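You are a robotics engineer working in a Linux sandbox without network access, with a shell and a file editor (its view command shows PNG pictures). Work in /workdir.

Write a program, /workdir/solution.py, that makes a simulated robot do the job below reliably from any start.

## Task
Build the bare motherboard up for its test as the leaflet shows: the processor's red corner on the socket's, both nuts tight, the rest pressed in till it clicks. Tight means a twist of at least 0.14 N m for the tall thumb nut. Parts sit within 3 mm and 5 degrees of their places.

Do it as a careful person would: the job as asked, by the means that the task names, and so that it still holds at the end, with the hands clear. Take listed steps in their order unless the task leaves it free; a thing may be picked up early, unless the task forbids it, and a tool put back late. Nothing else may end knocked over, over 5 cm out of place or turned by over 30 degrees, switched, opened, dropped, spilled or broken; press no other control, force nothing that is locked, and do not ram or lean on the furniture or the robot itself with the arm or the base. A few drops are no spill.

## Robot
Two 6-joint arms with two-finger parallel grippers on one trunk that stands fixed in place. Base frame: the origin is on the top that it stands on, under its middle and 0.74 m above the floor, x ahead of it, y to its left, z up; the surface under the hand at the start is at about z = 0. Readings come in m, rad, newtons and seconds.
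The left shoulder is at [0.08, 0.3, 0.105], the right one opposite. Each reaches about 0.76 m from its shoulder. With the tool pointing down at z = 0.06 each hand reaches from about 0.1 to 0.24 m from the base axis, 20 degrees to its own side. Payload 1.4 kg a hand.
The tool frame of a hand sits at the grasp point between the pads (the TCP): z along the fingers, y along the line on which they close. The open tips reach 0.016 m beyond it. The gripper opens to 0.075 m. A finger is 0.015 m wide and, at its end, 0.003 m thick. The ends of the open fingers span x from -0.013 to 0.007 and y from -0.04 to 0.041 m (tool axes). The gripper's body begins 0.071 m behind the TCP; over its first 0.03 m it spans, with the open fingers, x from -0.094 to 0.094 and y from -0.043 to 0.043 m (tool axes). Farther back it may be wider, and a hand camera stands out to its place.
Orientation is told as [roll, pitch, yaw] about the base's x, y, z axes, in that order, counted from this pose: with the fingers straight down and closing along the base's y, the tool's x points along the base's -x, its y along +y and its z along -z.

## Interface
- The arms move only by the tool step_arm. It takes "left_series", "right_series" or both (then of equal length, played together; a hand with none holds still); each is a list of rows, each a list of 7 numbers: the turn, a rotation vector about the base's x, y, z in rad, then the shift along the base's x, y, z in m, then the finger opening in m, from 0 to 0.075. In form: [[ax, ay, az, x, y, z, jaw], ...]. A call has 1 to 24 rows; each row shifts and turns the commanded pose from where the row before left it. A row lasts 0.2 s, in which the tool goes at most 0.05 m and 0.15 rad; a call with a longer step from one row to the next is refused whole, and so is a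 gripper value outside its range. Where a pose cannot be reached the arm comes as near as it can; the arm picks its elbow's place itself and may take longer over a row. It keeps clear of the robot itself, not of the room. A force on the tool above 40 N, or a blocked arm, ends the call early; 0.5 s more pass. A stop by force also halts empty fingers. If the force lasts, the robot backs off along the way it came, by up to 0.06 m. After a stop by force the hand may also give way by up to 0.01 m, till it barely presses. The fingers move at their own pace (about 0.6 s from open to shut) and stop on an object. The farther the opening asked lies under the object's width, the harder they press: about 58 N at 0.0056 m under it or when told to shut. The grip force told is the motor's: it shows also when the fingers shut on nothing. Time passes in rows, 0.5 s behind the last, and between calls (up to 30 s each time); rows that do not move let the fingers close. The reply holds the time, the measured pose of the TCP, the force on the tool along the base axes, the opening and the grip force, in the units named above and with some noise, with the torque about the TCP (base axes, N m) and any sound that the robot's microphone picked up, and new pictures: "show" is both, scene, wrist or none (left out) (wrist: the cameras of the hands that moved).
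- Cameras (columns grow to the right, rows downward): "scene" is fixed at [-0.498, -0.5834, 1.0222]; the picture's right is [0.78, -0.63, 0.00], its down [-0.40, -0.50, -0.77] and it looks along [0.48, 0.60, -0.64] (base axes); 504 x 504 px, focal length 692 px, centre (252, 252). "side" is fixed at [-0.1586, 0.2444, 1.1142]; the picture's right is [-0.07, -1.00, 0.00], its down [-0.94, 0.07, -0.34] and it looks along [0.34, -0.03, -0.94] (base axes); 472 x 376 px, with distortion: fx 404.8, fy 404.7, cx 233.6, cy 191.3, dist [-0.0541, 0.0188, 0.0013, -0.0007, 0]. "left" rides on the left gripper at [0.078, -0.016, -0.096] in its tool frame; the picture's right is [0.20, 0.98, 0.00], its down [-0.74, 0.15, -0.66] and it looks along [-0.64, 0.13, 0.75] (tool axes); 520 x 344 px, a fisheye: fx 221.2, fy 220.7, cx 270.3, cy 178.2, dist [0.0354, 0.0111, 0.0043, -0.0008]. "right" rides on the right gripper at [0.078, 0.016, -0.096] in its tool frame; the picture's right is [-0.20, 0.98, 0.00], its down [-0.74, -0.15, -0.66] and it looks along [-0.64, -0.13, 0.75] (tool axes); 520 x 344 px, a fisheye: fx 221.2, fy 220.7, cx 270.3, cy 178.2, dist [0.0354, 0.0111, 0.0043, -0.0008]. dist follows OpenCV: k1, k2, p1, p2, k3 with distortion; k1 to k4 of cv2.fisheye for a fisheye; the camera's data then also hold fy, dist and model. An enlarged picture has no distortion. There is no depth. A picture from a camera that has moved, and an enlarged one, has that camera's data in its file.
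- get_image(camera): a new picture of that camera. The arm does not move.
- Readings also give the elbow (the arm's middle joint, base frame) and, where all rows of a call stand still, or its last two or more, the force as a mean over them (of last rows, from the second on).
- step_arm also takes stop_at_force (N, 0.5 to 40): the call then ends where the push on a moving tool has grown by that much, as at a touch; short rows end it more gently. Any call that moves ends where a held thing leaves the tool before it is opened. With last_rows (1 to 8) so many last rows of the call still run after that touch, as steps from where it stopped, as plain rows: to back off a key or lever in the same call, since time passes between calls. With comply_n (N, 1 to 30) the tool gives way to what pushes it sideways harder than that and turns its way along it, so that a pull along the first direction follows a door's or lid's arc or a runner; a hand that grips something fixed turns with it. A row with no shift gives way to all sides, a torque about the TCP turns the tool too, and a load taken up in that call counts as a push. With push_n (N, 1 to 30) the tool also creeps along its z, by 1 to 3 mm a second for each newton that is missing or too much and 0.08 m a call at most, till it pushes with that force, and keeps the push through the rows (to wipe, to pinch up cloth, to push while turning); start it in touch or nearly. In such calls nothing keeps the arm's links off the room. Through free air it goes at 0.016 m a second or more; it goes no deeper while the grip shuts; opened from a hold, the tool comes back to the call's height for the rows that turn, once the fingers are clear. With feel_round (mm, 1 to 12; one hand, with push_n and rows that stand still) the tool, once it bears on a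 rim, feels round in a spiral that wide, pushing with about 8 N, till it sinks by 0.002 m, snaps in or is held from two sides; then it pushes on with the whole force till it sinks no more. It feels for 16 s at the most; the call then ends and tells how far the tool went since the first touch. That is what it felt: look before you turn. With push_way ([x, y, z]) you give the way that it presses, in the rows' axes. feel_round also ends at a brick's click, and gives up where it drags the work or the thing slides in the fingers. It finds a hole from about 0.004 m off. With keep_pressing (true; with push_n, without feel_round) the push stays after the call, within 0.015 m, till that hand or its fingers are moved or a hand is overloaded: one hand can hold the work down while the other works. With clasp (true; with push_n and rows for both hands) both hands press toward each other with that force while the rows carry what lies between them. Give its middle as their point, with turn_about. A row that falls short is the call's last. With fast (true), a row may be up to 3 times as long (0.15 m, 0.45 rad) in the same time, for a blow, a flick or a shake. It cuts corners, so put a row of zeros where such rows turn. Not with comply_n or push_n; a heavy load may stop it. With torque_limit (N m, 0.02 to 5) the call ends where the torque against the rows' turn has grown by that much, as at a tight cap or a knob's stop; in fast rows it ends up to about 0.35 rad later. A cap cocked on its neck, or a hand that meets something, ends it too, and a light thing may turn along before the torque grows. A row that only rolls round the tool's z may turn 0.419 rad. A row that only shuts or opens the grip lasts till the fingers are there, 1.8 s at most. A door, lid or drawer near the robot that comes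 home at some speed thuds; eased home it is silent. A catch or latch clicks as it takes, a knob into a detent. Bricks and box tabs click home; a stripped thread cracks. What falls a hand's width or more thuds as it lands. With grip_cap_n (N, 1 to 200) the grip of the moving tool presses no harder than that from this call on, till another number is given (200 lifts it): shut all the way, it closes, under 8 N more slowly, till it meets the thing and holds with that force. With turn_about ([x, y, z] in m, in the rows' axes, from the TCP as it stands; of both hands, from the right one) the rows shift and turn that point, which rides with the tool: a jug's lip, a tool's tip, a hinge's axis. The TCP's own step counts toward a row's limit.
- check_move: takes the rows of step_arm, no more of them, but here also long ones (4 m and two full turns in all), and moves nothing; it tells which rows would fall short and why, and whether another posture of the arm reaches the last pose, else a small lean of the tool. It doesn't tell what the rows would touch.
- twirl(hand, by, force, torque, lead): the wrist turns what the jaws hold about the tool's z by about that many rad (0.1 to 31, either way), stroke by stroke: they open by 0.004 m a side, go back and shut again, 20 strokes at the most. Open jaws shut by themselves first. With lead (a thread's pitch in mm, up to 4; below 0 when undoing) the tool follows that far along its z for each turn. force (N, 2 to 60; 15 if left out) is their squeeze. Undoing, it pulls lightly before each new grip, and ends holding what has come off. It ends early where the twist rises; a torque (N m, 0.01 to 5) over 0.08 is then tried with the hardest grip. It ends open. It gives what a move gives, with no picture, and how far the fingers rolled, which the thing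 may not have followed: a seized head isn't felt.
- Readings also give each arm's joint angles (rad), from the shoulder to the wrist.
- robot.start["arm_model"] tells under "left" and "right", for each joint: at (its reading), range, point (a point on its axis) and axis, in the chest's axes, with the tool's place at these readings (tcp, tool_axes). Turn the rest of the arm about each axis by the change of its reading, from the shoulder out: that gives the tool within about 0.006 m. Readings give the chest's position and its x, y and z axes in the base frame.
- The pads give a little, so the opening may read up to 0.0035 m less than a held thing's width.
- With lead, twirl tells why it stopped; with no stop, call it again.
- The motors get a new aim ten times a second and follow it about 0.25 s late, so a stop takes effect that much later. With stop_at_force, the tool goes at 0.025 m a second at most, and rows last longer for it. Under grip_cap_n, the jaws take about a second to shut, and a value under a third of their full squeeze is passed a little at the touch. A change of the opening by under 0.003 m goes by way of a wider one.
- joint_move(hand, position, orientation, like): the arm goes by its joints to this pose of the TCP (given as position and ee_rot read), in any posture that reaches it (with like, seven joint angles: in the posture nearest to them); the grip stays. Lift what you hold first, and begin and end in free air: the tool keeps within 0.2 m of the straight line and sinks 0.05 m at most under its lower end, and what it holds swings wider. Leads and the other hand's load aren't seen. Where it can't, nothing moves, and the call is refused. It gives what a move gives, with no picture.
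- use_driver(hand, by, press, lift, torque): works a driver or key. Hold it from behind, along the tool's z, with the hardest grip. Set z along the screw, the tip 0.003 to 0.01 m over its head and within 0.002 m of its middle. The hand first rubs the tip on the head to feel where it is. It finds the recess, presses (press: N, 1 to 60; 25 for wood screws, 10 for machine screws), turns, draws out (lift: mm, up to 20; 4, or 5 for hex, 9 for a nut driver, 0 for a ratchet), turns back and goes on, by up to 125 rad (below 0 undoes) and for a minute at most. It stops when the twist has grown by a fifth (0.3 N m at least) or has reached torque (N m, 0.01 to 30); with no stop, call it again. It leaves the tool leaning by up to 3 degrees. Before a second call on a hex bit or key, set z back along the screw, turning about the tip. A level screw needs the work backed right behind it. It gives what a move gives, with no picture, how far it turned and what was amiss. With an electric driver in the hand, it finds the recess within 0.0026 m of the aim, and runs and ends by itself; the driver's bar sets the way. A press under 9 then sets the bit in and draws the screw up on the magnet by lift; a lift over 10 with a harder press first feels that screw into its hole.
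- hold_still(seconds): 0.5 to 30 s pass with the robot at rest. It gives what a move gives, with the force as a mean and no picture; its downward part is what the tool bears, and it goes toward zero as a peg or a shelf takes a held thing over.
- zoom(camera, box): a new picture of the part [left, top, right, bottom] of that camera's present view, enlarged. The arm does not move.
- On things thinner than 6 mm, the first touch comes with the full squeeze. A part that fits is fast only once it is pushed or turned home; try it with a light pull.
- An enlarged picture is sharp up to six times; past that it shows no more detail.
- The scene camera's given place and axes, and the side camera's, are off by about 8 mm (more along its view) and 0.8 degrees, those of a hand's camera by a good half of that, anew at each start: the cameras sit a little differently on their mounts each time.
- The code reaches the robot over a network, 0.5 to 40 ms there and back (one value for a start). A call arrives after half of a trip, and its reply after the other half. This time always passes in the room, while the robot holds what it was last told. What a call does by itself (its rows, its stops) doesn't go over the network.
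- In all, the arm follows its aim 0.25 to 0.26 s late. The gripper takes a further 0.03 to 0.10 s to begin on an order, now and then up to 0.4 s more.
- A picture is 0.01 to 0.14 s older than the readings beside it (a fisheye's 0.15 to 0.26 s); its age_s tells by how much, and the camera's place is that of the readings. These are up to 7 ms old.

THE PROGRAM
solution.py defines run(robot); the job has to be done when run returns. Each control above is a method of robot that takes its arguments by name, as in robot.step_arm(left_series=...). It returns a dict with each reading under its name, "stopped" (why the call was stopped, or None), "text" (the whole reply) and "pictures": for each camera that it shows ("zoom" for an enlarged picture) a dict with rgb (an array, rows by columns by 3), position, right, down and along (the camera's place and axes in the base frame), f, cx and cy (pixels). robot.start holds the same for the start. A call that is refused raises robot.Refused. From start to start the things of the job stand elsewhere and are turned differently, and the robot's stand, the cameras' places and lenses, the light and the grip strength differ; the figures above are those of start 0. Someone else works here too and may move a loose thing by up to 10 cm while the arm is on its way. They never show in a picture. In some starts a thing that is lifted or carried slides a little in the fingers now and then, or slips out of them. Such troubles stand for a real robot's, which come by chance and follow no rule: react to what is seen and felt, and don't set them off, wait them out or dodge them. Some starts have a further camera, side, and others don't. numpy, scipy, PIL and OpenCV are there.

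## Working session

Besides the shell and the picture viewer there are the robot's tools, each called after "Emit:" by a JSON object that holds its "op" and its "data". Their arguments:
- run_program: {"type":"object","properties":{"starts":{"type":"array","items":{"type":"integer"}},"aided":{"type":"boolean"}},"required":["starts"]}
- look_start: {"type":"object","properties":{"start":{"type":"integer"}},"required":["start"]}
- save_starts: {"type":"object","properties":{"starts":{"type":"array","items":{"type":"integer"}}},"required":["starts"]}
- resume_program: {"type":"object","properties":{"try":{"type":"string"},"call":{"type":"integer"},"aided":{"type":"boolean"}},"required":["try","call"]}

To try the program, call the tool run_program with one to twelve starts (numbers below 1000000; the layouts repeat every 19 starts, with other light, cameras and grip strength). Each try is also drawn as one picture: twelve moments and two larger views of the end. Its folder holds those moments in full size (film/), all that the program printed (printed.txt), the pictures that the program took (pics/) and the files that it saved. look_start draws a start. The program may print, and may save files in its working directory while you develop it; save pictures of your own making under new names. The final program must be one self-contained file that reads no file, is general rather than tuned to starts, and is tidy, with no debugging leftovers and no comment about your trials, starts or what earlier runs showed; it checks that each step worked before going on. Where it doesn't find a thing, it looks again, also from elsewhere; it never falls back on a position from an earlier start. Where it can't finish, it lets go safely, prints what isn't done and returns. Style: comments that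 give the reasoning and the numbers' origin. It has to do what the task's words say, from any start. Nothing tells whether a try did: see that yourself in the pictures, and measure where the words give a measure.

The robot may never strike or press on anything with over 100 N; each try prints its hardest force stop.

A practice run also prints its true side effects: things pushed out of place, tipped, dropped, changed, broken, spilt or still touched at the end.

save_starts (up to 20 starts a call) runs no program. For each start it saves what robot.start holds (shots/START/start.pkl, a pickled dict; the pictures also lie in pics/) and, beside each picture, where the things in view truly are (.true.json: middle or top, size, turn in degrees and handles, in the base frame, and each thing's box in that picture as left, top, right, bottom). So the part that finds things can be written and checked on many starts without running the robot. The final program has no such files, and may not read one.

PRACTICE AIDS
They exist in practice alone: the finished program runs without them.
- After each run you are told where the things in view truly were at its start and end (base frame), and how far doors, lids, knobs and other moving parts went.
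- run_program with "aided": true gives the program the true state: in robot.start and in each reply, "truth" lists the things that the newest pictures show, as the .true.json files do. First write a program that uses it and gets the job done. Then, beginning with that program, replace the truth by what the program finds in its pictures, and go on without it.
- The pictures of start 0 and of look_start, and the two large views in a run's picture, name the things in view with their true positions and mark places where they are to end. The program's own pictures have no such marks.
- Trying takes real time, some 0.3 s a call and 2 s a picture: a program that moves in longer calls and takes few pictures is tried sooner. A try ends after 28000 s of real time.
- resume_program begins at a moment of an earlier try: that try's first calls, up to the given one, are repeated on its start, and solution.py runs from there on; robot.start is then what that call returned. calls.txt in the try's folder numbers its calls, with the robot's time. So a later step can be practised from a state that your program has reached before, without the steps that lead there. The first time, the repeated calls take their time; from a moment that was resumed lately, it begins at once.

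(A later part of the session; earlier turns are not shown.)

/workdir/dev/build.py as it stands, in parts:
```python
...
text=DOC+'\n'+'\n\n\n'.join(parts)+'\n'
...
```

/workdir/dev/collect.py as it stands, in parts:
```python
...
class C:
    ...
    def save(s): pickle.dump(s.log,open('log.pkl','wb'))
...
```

```bash
cd /workdir; cp dev/build_026.py solution.py; diff fallback_025.py solution.py; python3 -c "import solution; print('ok')"
```

```text
1242a1243,1246
> 
>     def amount(colour, pattern):
>         return cv2.filter2D(flat[..., colour], -1, pattern, borderType=cv2.BORDER_CONSTANT)
> 
1247,1248c1251,1254
<         score = sum(cv2.filter2D(flat[..., k], -1, pattern, borderType=cv2.BORDER_CONSTANT)
<                     for k, pattern in enumerate((2 * board, mat - 2 * board))) / mat.sum()
---
>         score = (amount(0, 2 * board) + amount(1, mat - 2 * board)) / mat.sum()
>         # The laundry is blue too, but has the mat on one side only. Such a place counts half.
>         ends = [(mat - board) * (way * local[..., 1] > 0) for way in (1, -1)]
>         score *= np.clip(0.5 + 5 * np.minimum(*(amount(1, end / end.sum()) for end in ends)), 0.5, 1)
ok
```

```bash
cd /workdir; ls -la; cmp solution.py dev/build_026.py && echo same; diff solution.py fallback_025.py
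```

```text
total 564
drwxr-xr-x   9 agent agent   4096 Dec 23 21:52 .
drwxr-xr-x  22 root  root    4096 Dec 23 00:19 ..
drwx------   3 agent agent   4096 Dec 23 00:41 .config
drwxr-xr-x   4 agent agent   4096 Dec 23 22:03 dev
-rw-r--r--   1 agent agent 127591 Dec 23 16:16 fallback_021.py
-rw-r--r--   1 agent agent 128710 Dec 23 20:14 fallback_023.py
-rw-r--r--   1 agent agent 131838 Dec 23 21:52 fallback_025.py
drwxr-xr-x   2 agent agent   4096 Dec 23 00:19 pics
drwxr-xr-x 127 agent agent   4096 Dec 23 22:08 runs
drwxr-xr-x  43 agent agent   4096 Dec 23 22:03 shots
-rw-r--r--   1 agent agent 132137 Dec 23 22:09 solution.py
drwxr-xr-x   3 agent agent   4096 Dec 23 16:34 src
drwxr-xr-x   3 agent agent   4096 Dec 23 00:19 start0
same
1243,1246d1242
< 
<     def amount(colour, pattern):
<         return cv2.filter2D(flat[..., colour], -1, pattern, borderType=cv2.BORDER_CONSTANT)
< 
1251,1254c1247,1248
<         score = (amount(0, 2 * board) + amount(1, mat - 2 * board)) / mat.sum()
<         # The laundry is blue too, but has the mat on one side only. Such a place counts half.
<         ends = [(mat - board) * (way * local[..., 1] > 0) for way in (1, -1)]
<         score *= np.clip(0.5 + 5 * np.minimum(*(amount(1, end / end.sum()) for end in ends)), 0.5, 1)
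---
>         score = sum(cv2.filter2D(flat[..., k], -1, pattern, borderType=cv2.BORDER_CONSTANT)
>                     for k, pattern in enumerate((2 * board, mat - 2 * board))) / mat.sum()
```

Emit:
{"op": "run_program", "data": {"starts": [273,282,284], "aided": false}}

```text
start 273: the program ran to its end; ended at 1701 s after 1298 calls; force stops 0; side effects: none; picture: runs/029_start273/film.png
truly, at the start (base frame, m): test processor middle [0.165, -0.253, 0.027], turned -90.0 degrees; socket frame middle [0.233, -0.343, 0.023], turned -90.0 degrees; heat sink cooler middle [0.31, -0.343, 0.028], turned -90.0 degrees; tall thumb nut middle [0.093, -0.161, 0.019], turned 119.0 degrees; tall thumb nut middle [0.148, -0.142, 0.031], turned 14.0 degrees; clip-on fan middle [0.39, -0.424, 0.016], turned 89.0 degrees; silver memory stick middle [0.419, -0.32, 0.031], turned -90.0 degrees; silver memory stick middle [0.377, -0.32, 0.031], turned -90.0 degrees; graphics card middle [0.3, 0.261, 0.022], turned 106.0 degrees; network card middle [0.42, -0.156, 0.016], turned -106.0 degrees; square heat sink middle [0.252, 0.104, 0.021], turned 60.0 degrees; long heat sink middle [0.162, 0.104, 0.023], turned -143.0 degrees; boot stick middle [0.395, 0.097, 0.035], turned -90.0 degrees; buzzer middle [0.176, 0.222, 0.024], turned -159.0 degrees; start button plug middle [0.43, 0.118, 0.025], turned 10.0 degrees; motherboard leaflet middle [0.561, -0.084, 0.133], turned -90.0 degrees
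truly, at the end (base frame, m): socket frame middle [0.286, -0.115, 0.036], turned 90.0 degrees; heat sink cooler middle [0.285, -0.116, 0.056], turned 90.0 degrees; tall thumb nut middle [0.286, -0.159, 0.065], turned -63.0 degrees; tall thumb nut middle [0.286, -0.071, 0.065], turned -175.0 degrees; clip-on fan middle [0.285, -0.116, 0.076], turned -90.0 degrees; silver memory stick middle [0.205, -0.115, 0.05], turned -90.0 degrees; silver memory stick middle [0.228, -0.115, 0.05], turned -90.0 degrees; graphics card middle [0.307, -0.011, 0.068], turned -90.0 degrees; network card middle [0.335, 0.025, 0.062], turned -90.0 degrees; square heat sink middle [0.212, 0.011, 0.041], turned 90.0 degrees; long heat sink middle [0.335, -0.115, 0.044], turned -90.0 degrees; boot stick middle [0.258, -0.039, 0.054], turned -91.0 degrees; buzzer middle [0.202, -0.025, 0.044], turned 90.0 degrees; start button plug middle [0.262, 0.026, 0.045], turned -90.0 degrees; test stand motherboard middle [0.28, -0.075, 0.034], turned -90.0 degrees; blue staff t-shirt middle [0.277, -0.565, 0.044], its own corners (two of the hem, then the upper outer ends) [[0.183, -0.573, 0.003], [0.287, -0.547, 0.002], [0.196, -0.694, 0.012], [0.208, -0.506, 0.001]], the middle of its top edge [0.387, -0.597, 0.005], 12% lying open
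At 349 s, fitting the processor: something keeps the fingers from it
The board is built up.

start 282: the program ran to its end; ended at 1890 s after 1454 calls; force stops 0; side effects: none; picture: runs/029_start282/film.png
truly, at the start (base frame, m): test processor middle [0.215, -0.203, 0.027], turned -90.0 degrees; socket frame middle [0.283, -0.293, 0.023], turned -90.0 degrees; heat sink cooler middle [0.36, -0.293, 0.028], turned -90.0 degrees; tall thumb nut middle [0.48, 0.092, 0.031], turned -176.0 degrees; tall thumb nut middle [0.16, -0.079, 0.019], turned 95.0 degrees; clip-on fan middle [0.21, -0.381, 0.015], turned -109.0 degrees; silver memory stick middle [0.469, -0.27, 0.031], turned -90.0 degrees; silver memory stick middle [0.427, -0.27, 0.031], turned -90.0 degrees; graphics card middle [0.165, 0.269, 0.018], turned 180.0 degrees; network card middle [0.411, 0.318, 0.032], turned 121.0 degrees; square heat sink middle [0.184, -0.027, 0.021], turned -67.0 degrees; long heat sink middle [0.196, 0.078, 0.023], turned -115.0 degrees; boot stick middle [0.445, 0.147, 0.035], turned -90.0 degrees; buzzer middle [0.352, 0.347, 0.012], turned 5.0 degrees; start button plug middle [0.491, -0.001, 0.025], turned 170.0 degrees; blue staff t-shirt middle [0.327, -0.515, 0.044], its own corners (two of the hem, then the upper outer ends) [[0.233, -0.523, 0.003], [0.337, -0.497, 0.002], [0.246, -0.644, 0.012], [0.258, -0.456, 0.001]], the middle of its top edge [0.437, -0.547, 0.005], 12% lying open
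truly, at the end (base frame, m): test processor middle [0.336, -0.065, 0.038], turned -90.0 degrees; socket frame middle [0.335, -0.065, 0.036], turned -90.0 degrees; heat sink cooler middle [0.335, -0.065, 0.056], turned -90.0 degrees; tall thumb nut middle [0.336, -0.109, 0.065], turned 31.0 degrees; tall thumb nut middle [0.336, -0.021, 0.065], turned 125.0 degrees; clip-on fan middle [0.335, -0.065, 0.076], turned -91.0 degrees; silver memory stick middle [0.255, -0.065, 0.05], turned -90.0 degrees; silver memory stick middle [0.278, -0.065, 0.05], turned -90.0 degrees; graphics card middle [0.356, 0.039, 0.068], turned -90.0 degrees; network card middle [0.385, 0.075, 0.062], turned -91.0 degrees; square heat sink middle [0.262, 0.061, 0.041], turned -91.0 degrees; long heat sink middle [0.385, -0.065, 0.044], turned -90.0 degrees; boot stick middle [0.308, 0.012, 0.054], turned -89.0 degrees; buzzer middle [0.252, 0.025, 0.044], turned -90.0 degrees; start button plug middle [0.312, 0.076, 0.045], turned 90.0 degrees; blue staff t-shirt middle [0.327, -0.515, 0.044], its own corners (two of the hem, then the upper outer ends) [[0.233, -0.523, 0.003], [0.337, -0.497, 0.002], [0.246, -0.644, 0.012], [0.258, -0.456, 0.001]], the middle of its top edge [0.437, -0.547, 0.005], 12% lying open
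At 420 s, fitting the processor: it is not in its seat
At 1539 s, fitting the boot stick: it is not in its seat
The board is built up.

start 284: the program ran to its end; ended at 2098 s after 1620 calls; force stops 0; side effects: none; picture: runs/029_start284/film.png
truly, at the start (base frame, m): test processor middle [0.215, -0.103, 0.027], turned -90.0 degrees; socket frame middle [0.283, -0.193, 0.023], turned -90.0 degrees; heat sink cooler middle [0.36, -0.193, 0.028], turned -90.0 degrees; tall thumb nut middle [0.534, -0.223, 0.019], turned 106.0 degrees; tall thumb nut middle [0.135, 0.136, 0.019], turned 1.0 degrees; clip-on fan middle [0.13, -0.084, 0.008], turned -90.0 degrees; silver memory stick middle [0.469, -0.17, 0.031], turned -90.0 degrees; silver memory stick middle [0.427, -0.17, 0.031], turned -90.0 degrees; graphics card middle [0.431, 0.444, 0.012], turned -116.0 degrees; network card middle [0.223, 0.446, 0.011], turned -94.0 degrees; square heat sink middle [0.186, 0.406, 0.021], turned -168.0 degrees; long heat sink middle [0.151, 0.09, 0.017], turned -9.0 degrees; boot stick middle [0.445, 0.247, 0.035], turned -90.0 degrees; buzzer middle [0.179, 0.222, 0.024], turned -95.0 degrees; start button plug middle [0.475, -0.016, 0.025], turned -160.0 degrees; blue staff t-shirt middle [0.327, -0.415, 0.044], its own corners (two of the hem, then the upper outer ends) [[0.233, -0.423, 0.003], [0.337, -0.397, 0.002], [0.246, -0.544, 0.012], [0.258, -0.356, 0.001]], the middle of its top edge [0.437, -0.447, 0.005], 12% lying open
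truly, at the end (base frame, m): socket frame middle [0.335, 0.035, 0.036], turned -90.0 degrees; heat sink cooler middle [0.335, 0.035, 0.056], turned -90.0 degrees; tall thumb nut middle [0.336, 0.079, 0.064], turned -105.0 degrees; tall thumb nut middle [0.336, -0.009, 0.065], turned 96.0 degrees; clip-on fan middle [0.335, 0.035, 0.076], turned -90.0 degrees; silver memory stick middle [0.255, 0.035, 0.05], turned -90.0 degrees; silver memory stick middle [0.278, 0.035, 0.05], turned -90.0 degrees; graphics card middle [0.356, 0.139, 0.068], turned -90.0 degrees; network card middle [0.384, 0.175, 0.062], turned -90.0 degrees; square heat sink middle [0.262, 0.161, 0.041], turned 90.0 degrees; long heat sink middle [0.385, 0.035, 0.044], turned -90.0 degrees; boot stick middle [0.308, 0.11, 0.054], turned 90.0 degrees; buzzer middle [0.252, 0.125, 0.044], turned 90.0 degrees; start button plug middle [0.312, 0.176, 0.045], turned -90.0 degrees; blue staff t-shirt middle [0.327, -0.415, 0.044], its own corners (two of the hem, then the upper outer ends) [[0.233, -0.423, 0.003], [0.337, -0.397, 0.002], [0.246, -0.544, 0.012], [0.258, -0.356, 0.001]], the middle of its top edge [0.437, -0.447, 0.005], 12% lying open; test stand motherboard middle [0.33, 0.075, 0.034], turned -90.0 degrees
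At 419 s, fitting the processor: it is not in its seat
At 1724 s, fitting the start button: something keeps the fingers from it
At 1992 s, fitting the network card: the right arm finds no free way
At 1992 s, fitting the network card: the right arm finds no free way
The board is built up.
```

```bash
cd /workdir; for s in 273 282 284; do echo == $s; ls runs/029_start$s; ls runs/029_start$s/pics | wc -l; ls runs/029_start$s/film; cat runs/029_start$s/printed.txt; done
```

```text
== 273
calls.txt
film
film.png
pics
printed.txt
solution.py
438
00_0s.png
01_58s.png
02_96s.png
03_167s.png
04_291s.png
05_402s.png
06_615s.png
07_805s.png
08_997s.png
09_1226s.png
10_1435s.png
11_1701s.png
At 349 s, fitting the processor: something keeps the fingers from it
The board is built up.
== 282
calls.txt
film
film.png
pics
printed.txt
solution.py
502
00_0s.png
01_54s.png
02_106s.png
03_153s.png
04_283s.png
05_442s.png
06_672s.png
07_878s.png
08_1089s.png
09_1272s.png
10_1569s.png
11_1890s.png
At 420 s, fitting the processor: it is not in its seat
At 1539 s, fitting the boot stick: it is not in its seat
The board is built up.
== 284
calls.txt
film
film.png
pics
printed.txt
solution.py
484
00_0s.png
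01_55s.png
02_107s.png
03_173s.png
04_299s.png
05_465s.png
06_752s.png
07_927s.png
08_1143s.png
09_1407s.png
10_1731s.png
11_2098s.png
At 419 s, fitting the processor: it is not in its seat
At 1724 s, fitting the start button: something keeps the fingers from it
At 1992 s, fitting the network card: the right arm finds no free way
At 1992 s, fitting the network card: the right arm finds no free way
The board is built up.
```

View /workdir/runs/029_start284/film.png

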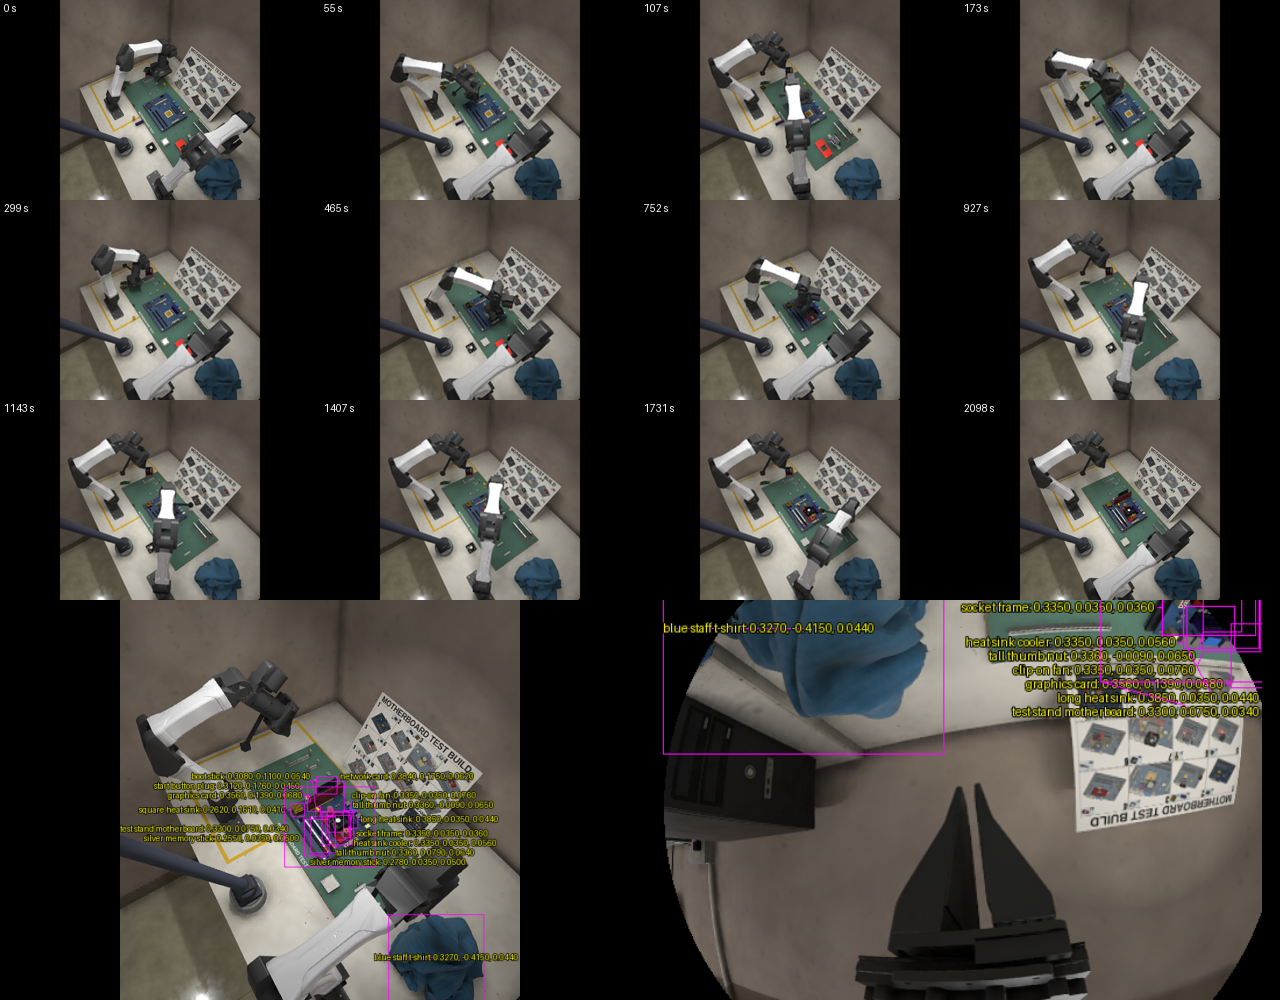

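```bash
cd /workdir; grep -n -i "boot" solution.py | head -20; ls runs/029_start284/pics | head -8; head -5 runs/029_start284/calls.txt; grep -n -E "zoom|get_image" runs/029_start284/calls.txt | awk 'NR>=35 && NR<=75' | cut -c1-140
```

```text
706:BOOT_STICK = Kind('boot stick',
744:KINDS = [LONG_SINK, SQUARE_SINK, PROCESSOR, FRAME, COOLER, NUT, FAN, MEMORY, BOOT_STICK, BUTTON,
000_left.json
000_left.png
000_right.json
000_right.png
000_scene.json
000_scene.png
000_side.json
000_side.png
1 1.3 s step_arm
2 2.3 s hold_still
3 2.3 s zoom
4 3.7 s step_arm
5 4.7 s hold_still
115:115 167.0 s zoom
118:118 169.8 s zoom
121:121 172.9 s zoom
124:124 175.3 s zoom
128:128 182.1 s zoom
131:131 185.9 s zoom
134:134 189.3 s zoom
138:138 196.7 s zoom
141:141 199.9 s zoom
144:144 203.7 s zoom
147:147 206.7 s zoom
150:150 239.6 s zoom
153:153 245.3 s zoom
158:158 256.8 s zoom
166:166 264.1 s zoom
169:169 268.9 s zoom
170:170 269.3 s zoom
187:187 284.3 s zoom
188:188 284.3 s zoom
191:191 288.4 s zoom
192:192 288.4 s zoom
195:195 293.6 s zoom
198:198 298.6 s zoom
203:203 308.8 s zoom
213:213 317.6 s zoom
216:216 322.4 s zoom
217:217 322.8 s zoom
234:234 337.2 s zoom
235:235 337.2 s zoom
238:238 342.3 s zoom
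239:239 342.3 s zoom
243:243 350.1 s zoom
246:246 354.8 s zoom
250:250 366.5 s zoom
260:260 375.0 s zoom
263:263 378.7 s zoom
264:264 379.1 s zoom
288:288 398.6 s zoom
289:289 398.6 s zoom
292:292 403.7 s zoom
293:293 403.7 s zoom
```

```bash
cd /workdir; grep -n -E "zoom|get_image" runs/029_start273/calls.txt | awk 'NR>=35 && NR<=75' | cut -c1-140; ls runs/005_start4 runs/005_start4/pics | head -30
```

```text
110:110 157.2 s zoom
113:113 161.7 s zoom
118:118 170.1 s zoom
122:122 175.1 s zoom
125:125 179.9 s zoom
128:128 184.6 s zoom
131:131 188.3 s zoom
134:134 193.1 s zoom
137:137 196.7 s zoom
140:140 201.4 s zoom
143:143 235.6 s zoom
146:146 239.3 s zoom
149:149 245.2 s zoom
158:158 253.4 s zoom
161:161 257.7 s zoom
162:162 258.1 s zoom
176:176 271.5 s zoom
177:177 271.5 s zoom
180:180 276.2 s zoom
181:181 276.2 s zoom
184:184 281.0 s zoom
187:187 284.6 s zoom
191:191 294.1 s zoom
202:202 303.8 s zoom
205:205 307.3 s zoom
206:206 307.7 s zoom
221:221 321.0 s zoom
222:222 321.1 s zoom
225:225 324.8 s zoom
226:226 324.9 s zoom
230:230 332.1 s zoom
234:234 337.0 s zoom
239:239 347.1 s zoom
247:247 357.4 s zoom
250:250 362.8 s zoom
255:255 369.8 s zoom
265:265 378.7 s zoom
268:268 382.6 s zoom
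269:269 383.0 s zoom
289:289 401.9 s zoom
290:290 402.0 s zoom
runs/005_start4:
calls.txt
film
film.png
log.pkl
pics
printed.txt
solution.py

runs/005_start4/pics:
000_left.json
000_left.png
000_right.json
000_right.png
000_scene.json
000_scene.png
000_side.json
000_side.png
006_zoom.json
006_zoom.png
010_zoom.json
010_zoom.png
014_zoom.json
014_zoom.png
016_zoom.json
016_zoom.png
020_zoom.json
020_zoom.png
024_zoom.json
024_zoom.png
```

```bash
cd /workdir; sed -n 700,745p solution.py; cat > /tmp/m.py <<'E'
import glob,re,os
from PIL import Image, ImageDraw
rows=[]
for s,(t0,t1) in ((273,(400,450)),(284,(400,500))):
    d=f'runs/029_start{s}'
    calls=[l.split() for l in open(d+'/calls.txt')]
    z=[(int(c[0]),float(c[1])) for c in calls if c[3] in('zoom','get_image')]
    files=sorted([f for f in glob.glob(d+'/pics/*.png') if not os.path.basename(f).startswith('000')],key=lambda f:int(os.path.basename(f).split('_')[0]))
    print(s,len(z),len(files),files[:3],z[:3])
    rows.append([(f,t) for f,(n,t) in zip(files,z) if t0<=t<=t1])
n=max(map(len,rows)); print(n)
W=6; items=[(s,f,t) for s,r in zip((273,284),rows) for f,t in r]
im=Image.new('RGB',(W*260,((len(items)+W-1)//W)*260))
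for i,(s,f,t) in enumerate(items):
    p=Image.open(f).convert('RGB').resize((260,260)); ImageDraw.Draw(p).text((3,3),f'{s} {t} {os.path.basename(f)}',fill='yellow'); im.paste(p,((i%W)*260,(i//W)*260))
im.save('/tmp/cpu_check.png')
E
python3 /tmp/m.py
```

```text
              + box(-2.65, 2.65, -60.3, -8.4, 14.5, 27.3, 'red')
              + box(-2.5, 2.5, -66, -47.3, 33, 34.05, 'red'),
              [pinch(X, (-2.6, -50, 8.5), (2.6, 50, 34), (9, 15)),
               pinch(Z, (-2.6, -50, 0), (2.6, 50, 34), (4.6,), 1)],
              [(-52, -40, 32.8), (-75, -40, 32.8)], entry=6.2, turns=1,
              holders=[(97, -245, 14), (139, -245, 14)])
BOOT_STICK = Kind('boot stick',
                  block(0, 0, 4.6, 12, 0, 11.5, 'metal') + block(0, 0, 7.9, 17, 11.5, 44, 'gold', fillet=1.5),
                  both_ways(4, 8.5, 26, 44, (6.5, 12), (0, 0.1)) + both_ways(4, 8.5, 11.5, 24, (6.5,)),
                  [(-22, 36, 32)], entry=7, holders=[(115.3, 172.3, 13)])
BUTTON = Kind('start button',
              block(0, 0, 5, 8, 0, 11.6, 'black') + block(0, 0, 15, 15, 11.6, 23.6, 'white', fillet=1)
              + rod(0, 0, 10, 23.6, 26, 'red'),
              both_ways(7.5, 7.5, 11.6, 23.6, (6, 10)) + both_ways(2.5, 4, 0, 9, (7,), (0.3, 0.5)),
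              [(-18, 101, 32)], entry=7)
BUZZER = Kind('buzzer',
              block(0, 0, 2.7, 10, 0, 13.9, 'black') + rod(0, 0, 13, 13.9, 24, 'black')
              + rod(0, 0, 2.5, 23, 24.05, 'metal'),
              [pinch(X, (-6.5, -2, 13.9), (6.5, 2, 24), (6, 9), spins=6),
               pinch(X, (-1.35, -5, 0), (1.35, 5, 10), (6, 9), 0.2),
               pinch(Y, (-1.35, -5, 0), (1.35, 5, 10), (5, 9), 0.4)],
              [(-78, 50, 32)], entry=7)
GRAPHICS_CARD = Kind('graphics card',
                     card(84, -52.2, 80.2, 63.7, 'red') + box(-42, 50, 0.8, 11.5, 13.9, 59.4, 'black')
                     + box(62, 80.2, 0.8, 6, 23.5, 51.7, 'blue')
                     + sum((block(x, -1.3, 12.3, 1, 35.4, 47.8, 'black') for x in (-38, -18, 26, 46)), []),
                     [pinch(Y, (-42, -0.8, 13.9), (50, 11.5, 59.4), (9,)),
                      pinch(Z, (-42, 0.8, 13.9), (50, 11.5, 59.4), (8.5,)),
                      pinch(Z, (-42, -1.5, 0), (42, 1.5, 63.7), (5, 9), 0.2),
                      pinch(Z, (76, -8, 8), (81.2, 8, 67.7), (7, 12), 0.2)],
                     [(12, 62, 34)], entry=8, turns=1)
NETWORK_CARD = Kind('network card',
                    card(21, -30, 46, 52, 'green') + box(-16, 0, 0.8, 2.5, 23.8, 38, 'black')
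                    + box(6, 18, 0.8, 4.1, 21.8, 36, 'black') + box(28, 46, 0.8, 7.1, 19.8, 36, 'metal'),
                    [pinch(Y, (-30, -0.8, 38), (42, 0.8, 52), (8, 11.5)),
                     pinch(Y, (-30, -0.8, 8), (-12, 0.8, 36), (10,)),
                     pinch(Z, (-30, -1.5, 8), (-13, 1.5, 52), (3, 6), 0.2),
                     pinch(Z, (-10, -1.5, 0), (10, 1.5, 52), (4, 7), 0.2),
                     pinch(Z, (14, -1.5, 8), (42, 1.5, 52), (4, 6.5), 0.2),
                     pinch(Z, (42, -8, 8), (47, 8, 56), (7, 12), 0.2),
                     pinch(X, (28, 0.8, 19.8), (47, 7.1, 36), (5,), 0.5)],
                    [(46, 100, 34)], entry=8, turns=1)

# The leaflet's steps 2 to 10, in their order.
KINDS = [LONG_SINK, SQUARE_SINK, PROCESSOR, FRAME, COOLER, NUT, FAN, MEMORY, BOOT_STICK, BUTTON,
         BUZZER, GRAPHICS_CARD, NETWORK_CARD]
273 215 215 ['runs/029_start273/pics/003_zoom.png', 'runs/029_start273/pics/007_zoom.png', 'runs/029_start273/pics/011_zoom.png'] [(3, 2.4), (6, 5.0), (10, 9.5)]
284 238 238 ['runs/029_start284/pics/003_zoom.png', 'runs/029_start284/pics/006_zoom.png', 'runs/029_start284/pics/011_zoom.png'] [(3, 2.3), (6, 4.7), (10, 9.1)]
22
```

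View /tmp/cpu_check.png

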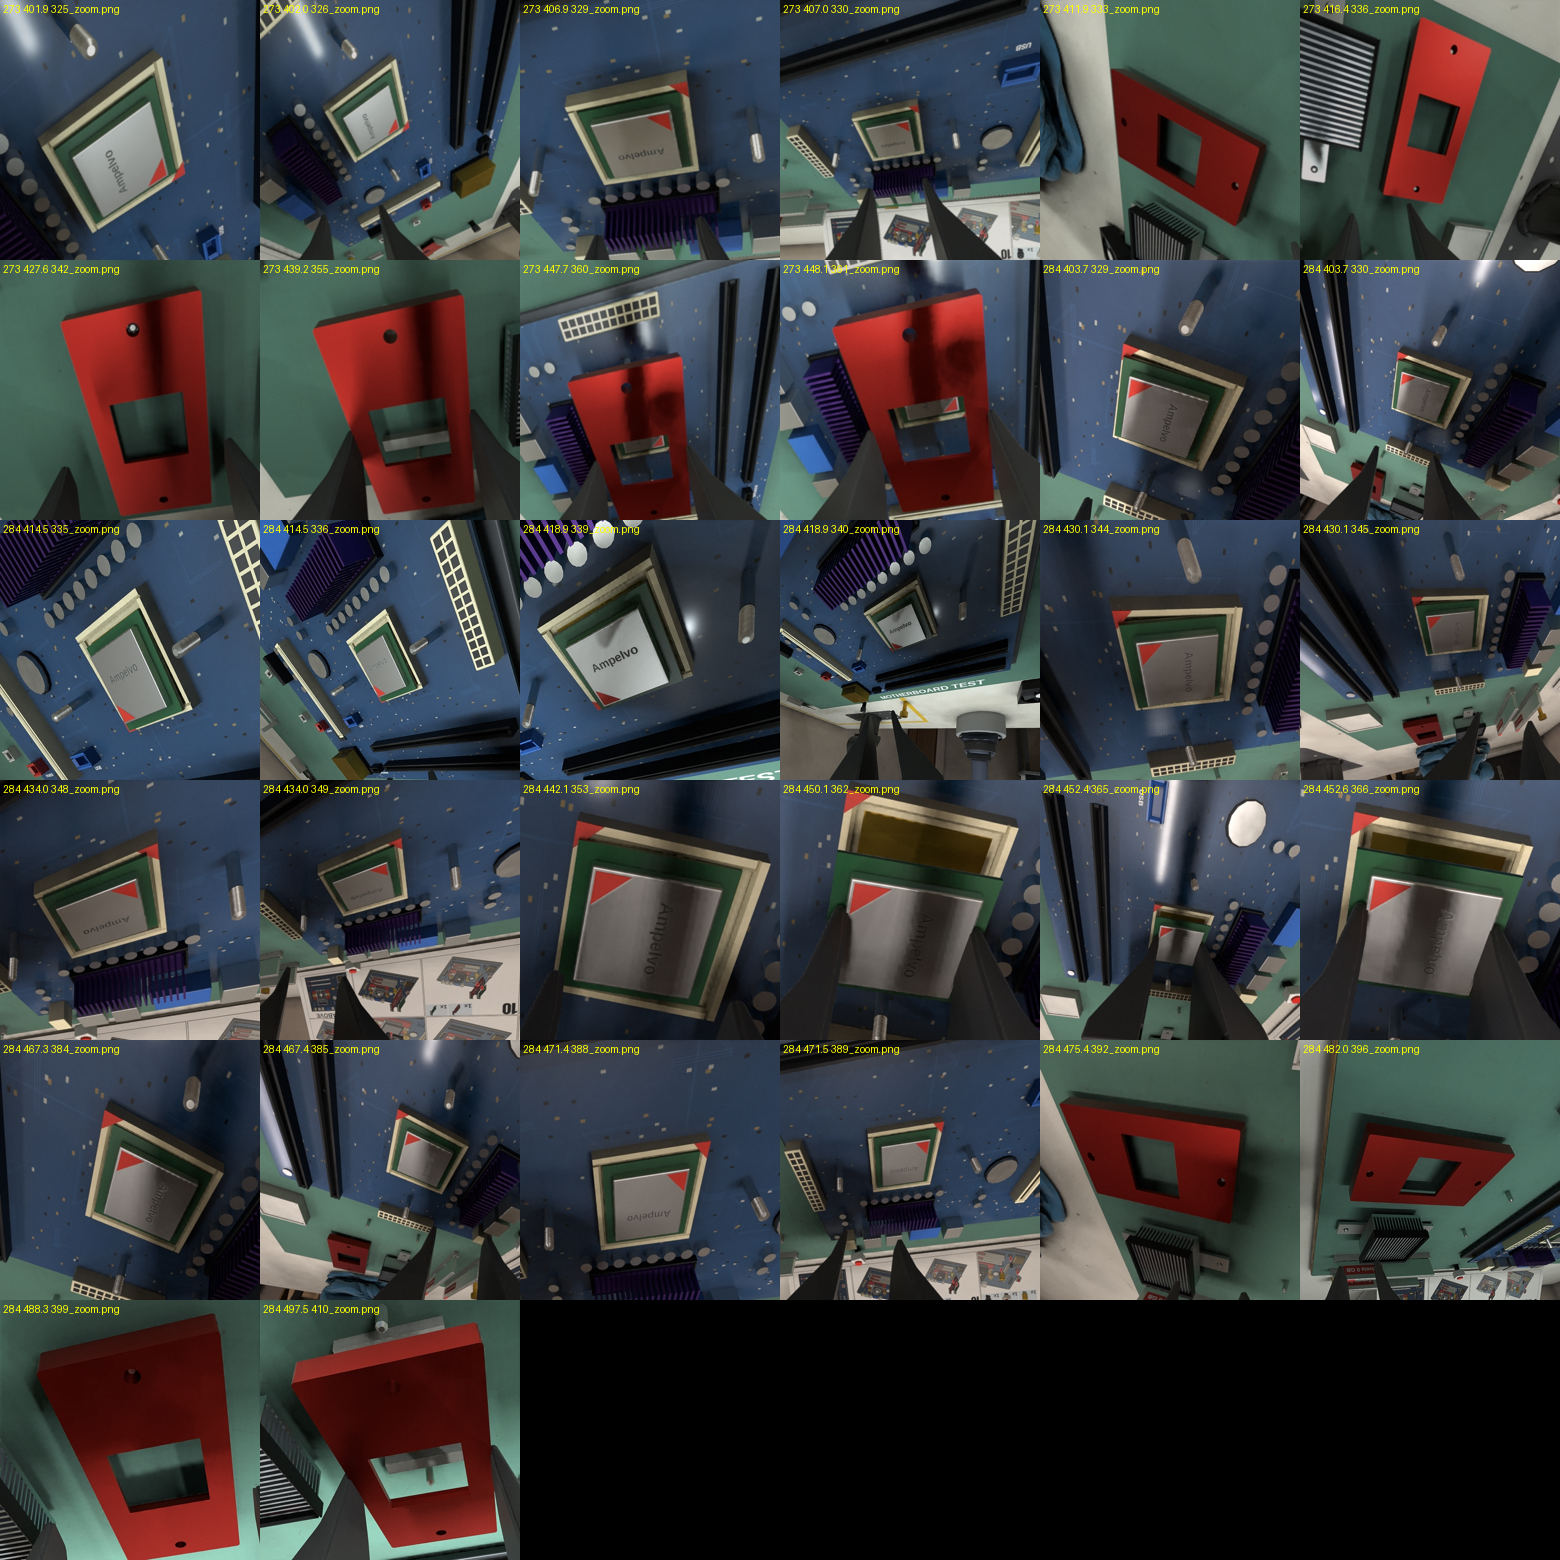

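```bash
cd /workdir; grep -n -i -E "click|turns" solution.py | head -50; cat > /tmp/m2.py <<'E'
import glob,os
from PIL import Image, ImageDraw
d='runs/029_start284'
calls=[l.split() for l in open(d+'/calls.txt')]
z=[(int(c[0]),float(c[1])) for c in calls if c[3] in('zoom','get_image')]
files=sorted([f for f in glob.glob(d+'/pics/*.png') if not os.path.basename(f).startswith('000')],key=lambda f:int(os.path.basename(f).split('_')[0]))
items=[(f,t) for f,(n,t) in zip(files,z) if 1640<=t<=1715][:18]
W=6
im=Image.new('RGB',(W*260,((len(items)+W-1)//W)*260))
for i,(f,t) in enumerate(items):
    p=Image.open(f).convert('RGB').resize((260,260)); ImageDraw.Draw(p).text((3,3),f'{t} {os.path.basename(f)}',fill='yellow'); im.paste(p,((i%W)*260,(i//W)*260))
im.save('/tmp/boot_check.png')
E
python3 /tmp/m2.py; cmp solution.py runs/029_start284/solution.py && echo "tested file is the final file"
```

```text
8:picture, a latch by its click, a seat by pictures, a nut by its twist. After trouble the part is
611:    """A sort of part. `turns` is how many turns about z leave it looking the same, `entry` how far
613:    `stands` whether it stands firmly on the table and `clicks` whether it latches in its seat.
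616:    def __init__(self, name, solids, pinches, seats, entry, turns=2, drop=0, stands=False, clicks=True,
620:        self.stands, self.clicks = stands, clicks
621:        self.turns = turned(np.outer(np.arange(turns) * 2 * np.pi / turns, Z))
674:                 [(6, -40, 35)], entry=2.1, turns=1, stands=True, clicks=False,
679:             [(6, -40, 31.2)], entry=24.3, drop=5, stands=True, clicks=False, holders=[(-47, -268, 18.5)])
685:              [(6, -40, 40.6)], entry=12, stands=True, clicks=False, holders=[(30, -268, 12)])
692:           entry=5, turns=12, clicks=False)
697:           both_ways(25, 25, 0, 15, (5.5, 9)), [(6, -40, 68.5)], entry=4, turns=4, stands=True)
704:              [(-52, -40, 32.8), (-75, -40, 32.8)], entry=6.2, turns=1,
730:                     [(12, 62, 34)], entry=8, turns=1)
741:                    [(46, 100, 34)], entry=8, turns=1)
753:    """Turns an arm's read posture into the true pose of its tool in the world.
1169:        if all(gap_between(frame @ kind.turns, other)[1].min() > 0.35 for other in unlike):
1362:            # A short last row lets the lagging arm catch up before it turns a corner.
1534:        turns = (rot(Z * np.arctan2(out[1], out[0])) @ rot(Y * (angles[0] - 0.25)) @ rot(X * angles[1])
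1540:        tools = pose(target - np.einsum('nij,nj->ni', turns, ahead), turns)
1617:    """`base` is the robot's base frame in the world, `clicks` how many have been heard so far, and
1624:        self.base, self.still, self.clicks, self.time = np.eye(4), True, 0, 0.0
1640:        self.clicks += bool(re.search('heard:.*(snap|click)', reply['text']))
1959:    # The turns and shifts of the tool, and how much more or less than 10 mm it is opened too wide.
2017:    turns = Rotation.from_euler('ZYX', random.uniform(-1, 1, (count, 3)) * [np.pi, 0.7, 0.4] + np.pi * Y).as_matrix()
2020:    tips = TIP * Z - np.sign(turns[:, 2]) * (6 * MM * X + np.outer(openings / 2 + 1.5 * MM, Y))
2021:    tools = pose(spots, turns) @ pose(-tips)
2050:    goals, lift = shifted(seat @ kind.turns, kind.drop * Z), kind.entry - kind.drop + HOVER
2102:            return chain + [Step('seat', bench.arms[side], grip, seat @ kind.turns[turn])]
2274:    bench, thing, kind, clicks = arm.bench, arm.load, arm.load.kind, arm.bench.clicks
2283:        return bench.clicks > clicks if kind.clicks else height() - kind.drop < min(kind.entry / 2, 2.5 * MM)
2296:    for force in (3, 6, 10, 15, 20) if kind.clicks else (2, 5):
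2297:        if home() and (kind.clicks or kind.drop or force > 2) or (force > 10 and height() > kind.entry - 1.2 * MM):
2302:    return done or bench.clicks > clicks
2321:    # What has clicked is down; what lies on a rim is too high by its entry.
2322:    highest = 3 * MM if kind.clicks else min(0.6 * kind.entry, 2.5 * MM)
2323:    off = apply(frame @ kind.turns, kind.shape.corners) - apply(goal, kind.shape.corners)
2330:    guesses = goal @ (SPINS[::2] if len(kind.turns) == 1 else SPINS[:1])
2333:                       for guess in guesses for turn, shift in ((0.01, 0.4), (0.03, 1))[:2 - kind.clicks])
2420:    """Grips the nut, turns it and goes back. A light grip slips before it can do harm; a firm one
2421:    turns step by step and stops once the nut is tight. Gives the angle and the highest twist."""
2463:    """The nuts take turns, a stroke each, which keeps the cooler level. As each may ease the other,
2520:    place = min(COOLER.seats[0] @ COOLER.turns, key=lambda place: gap_between(place, cooler.pose)[1])
tested file is the final file
```

View /tmp/boot_check.png

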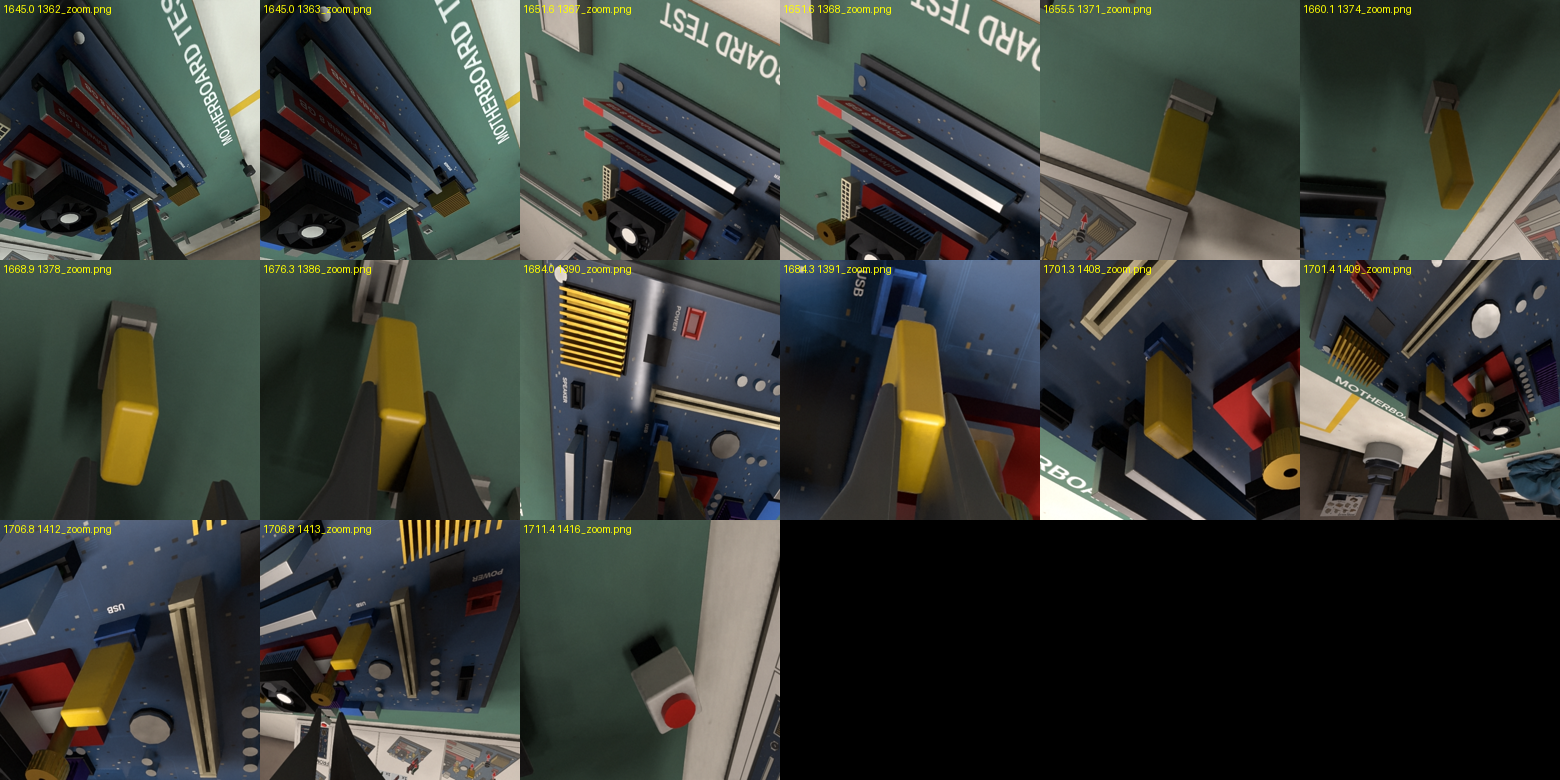

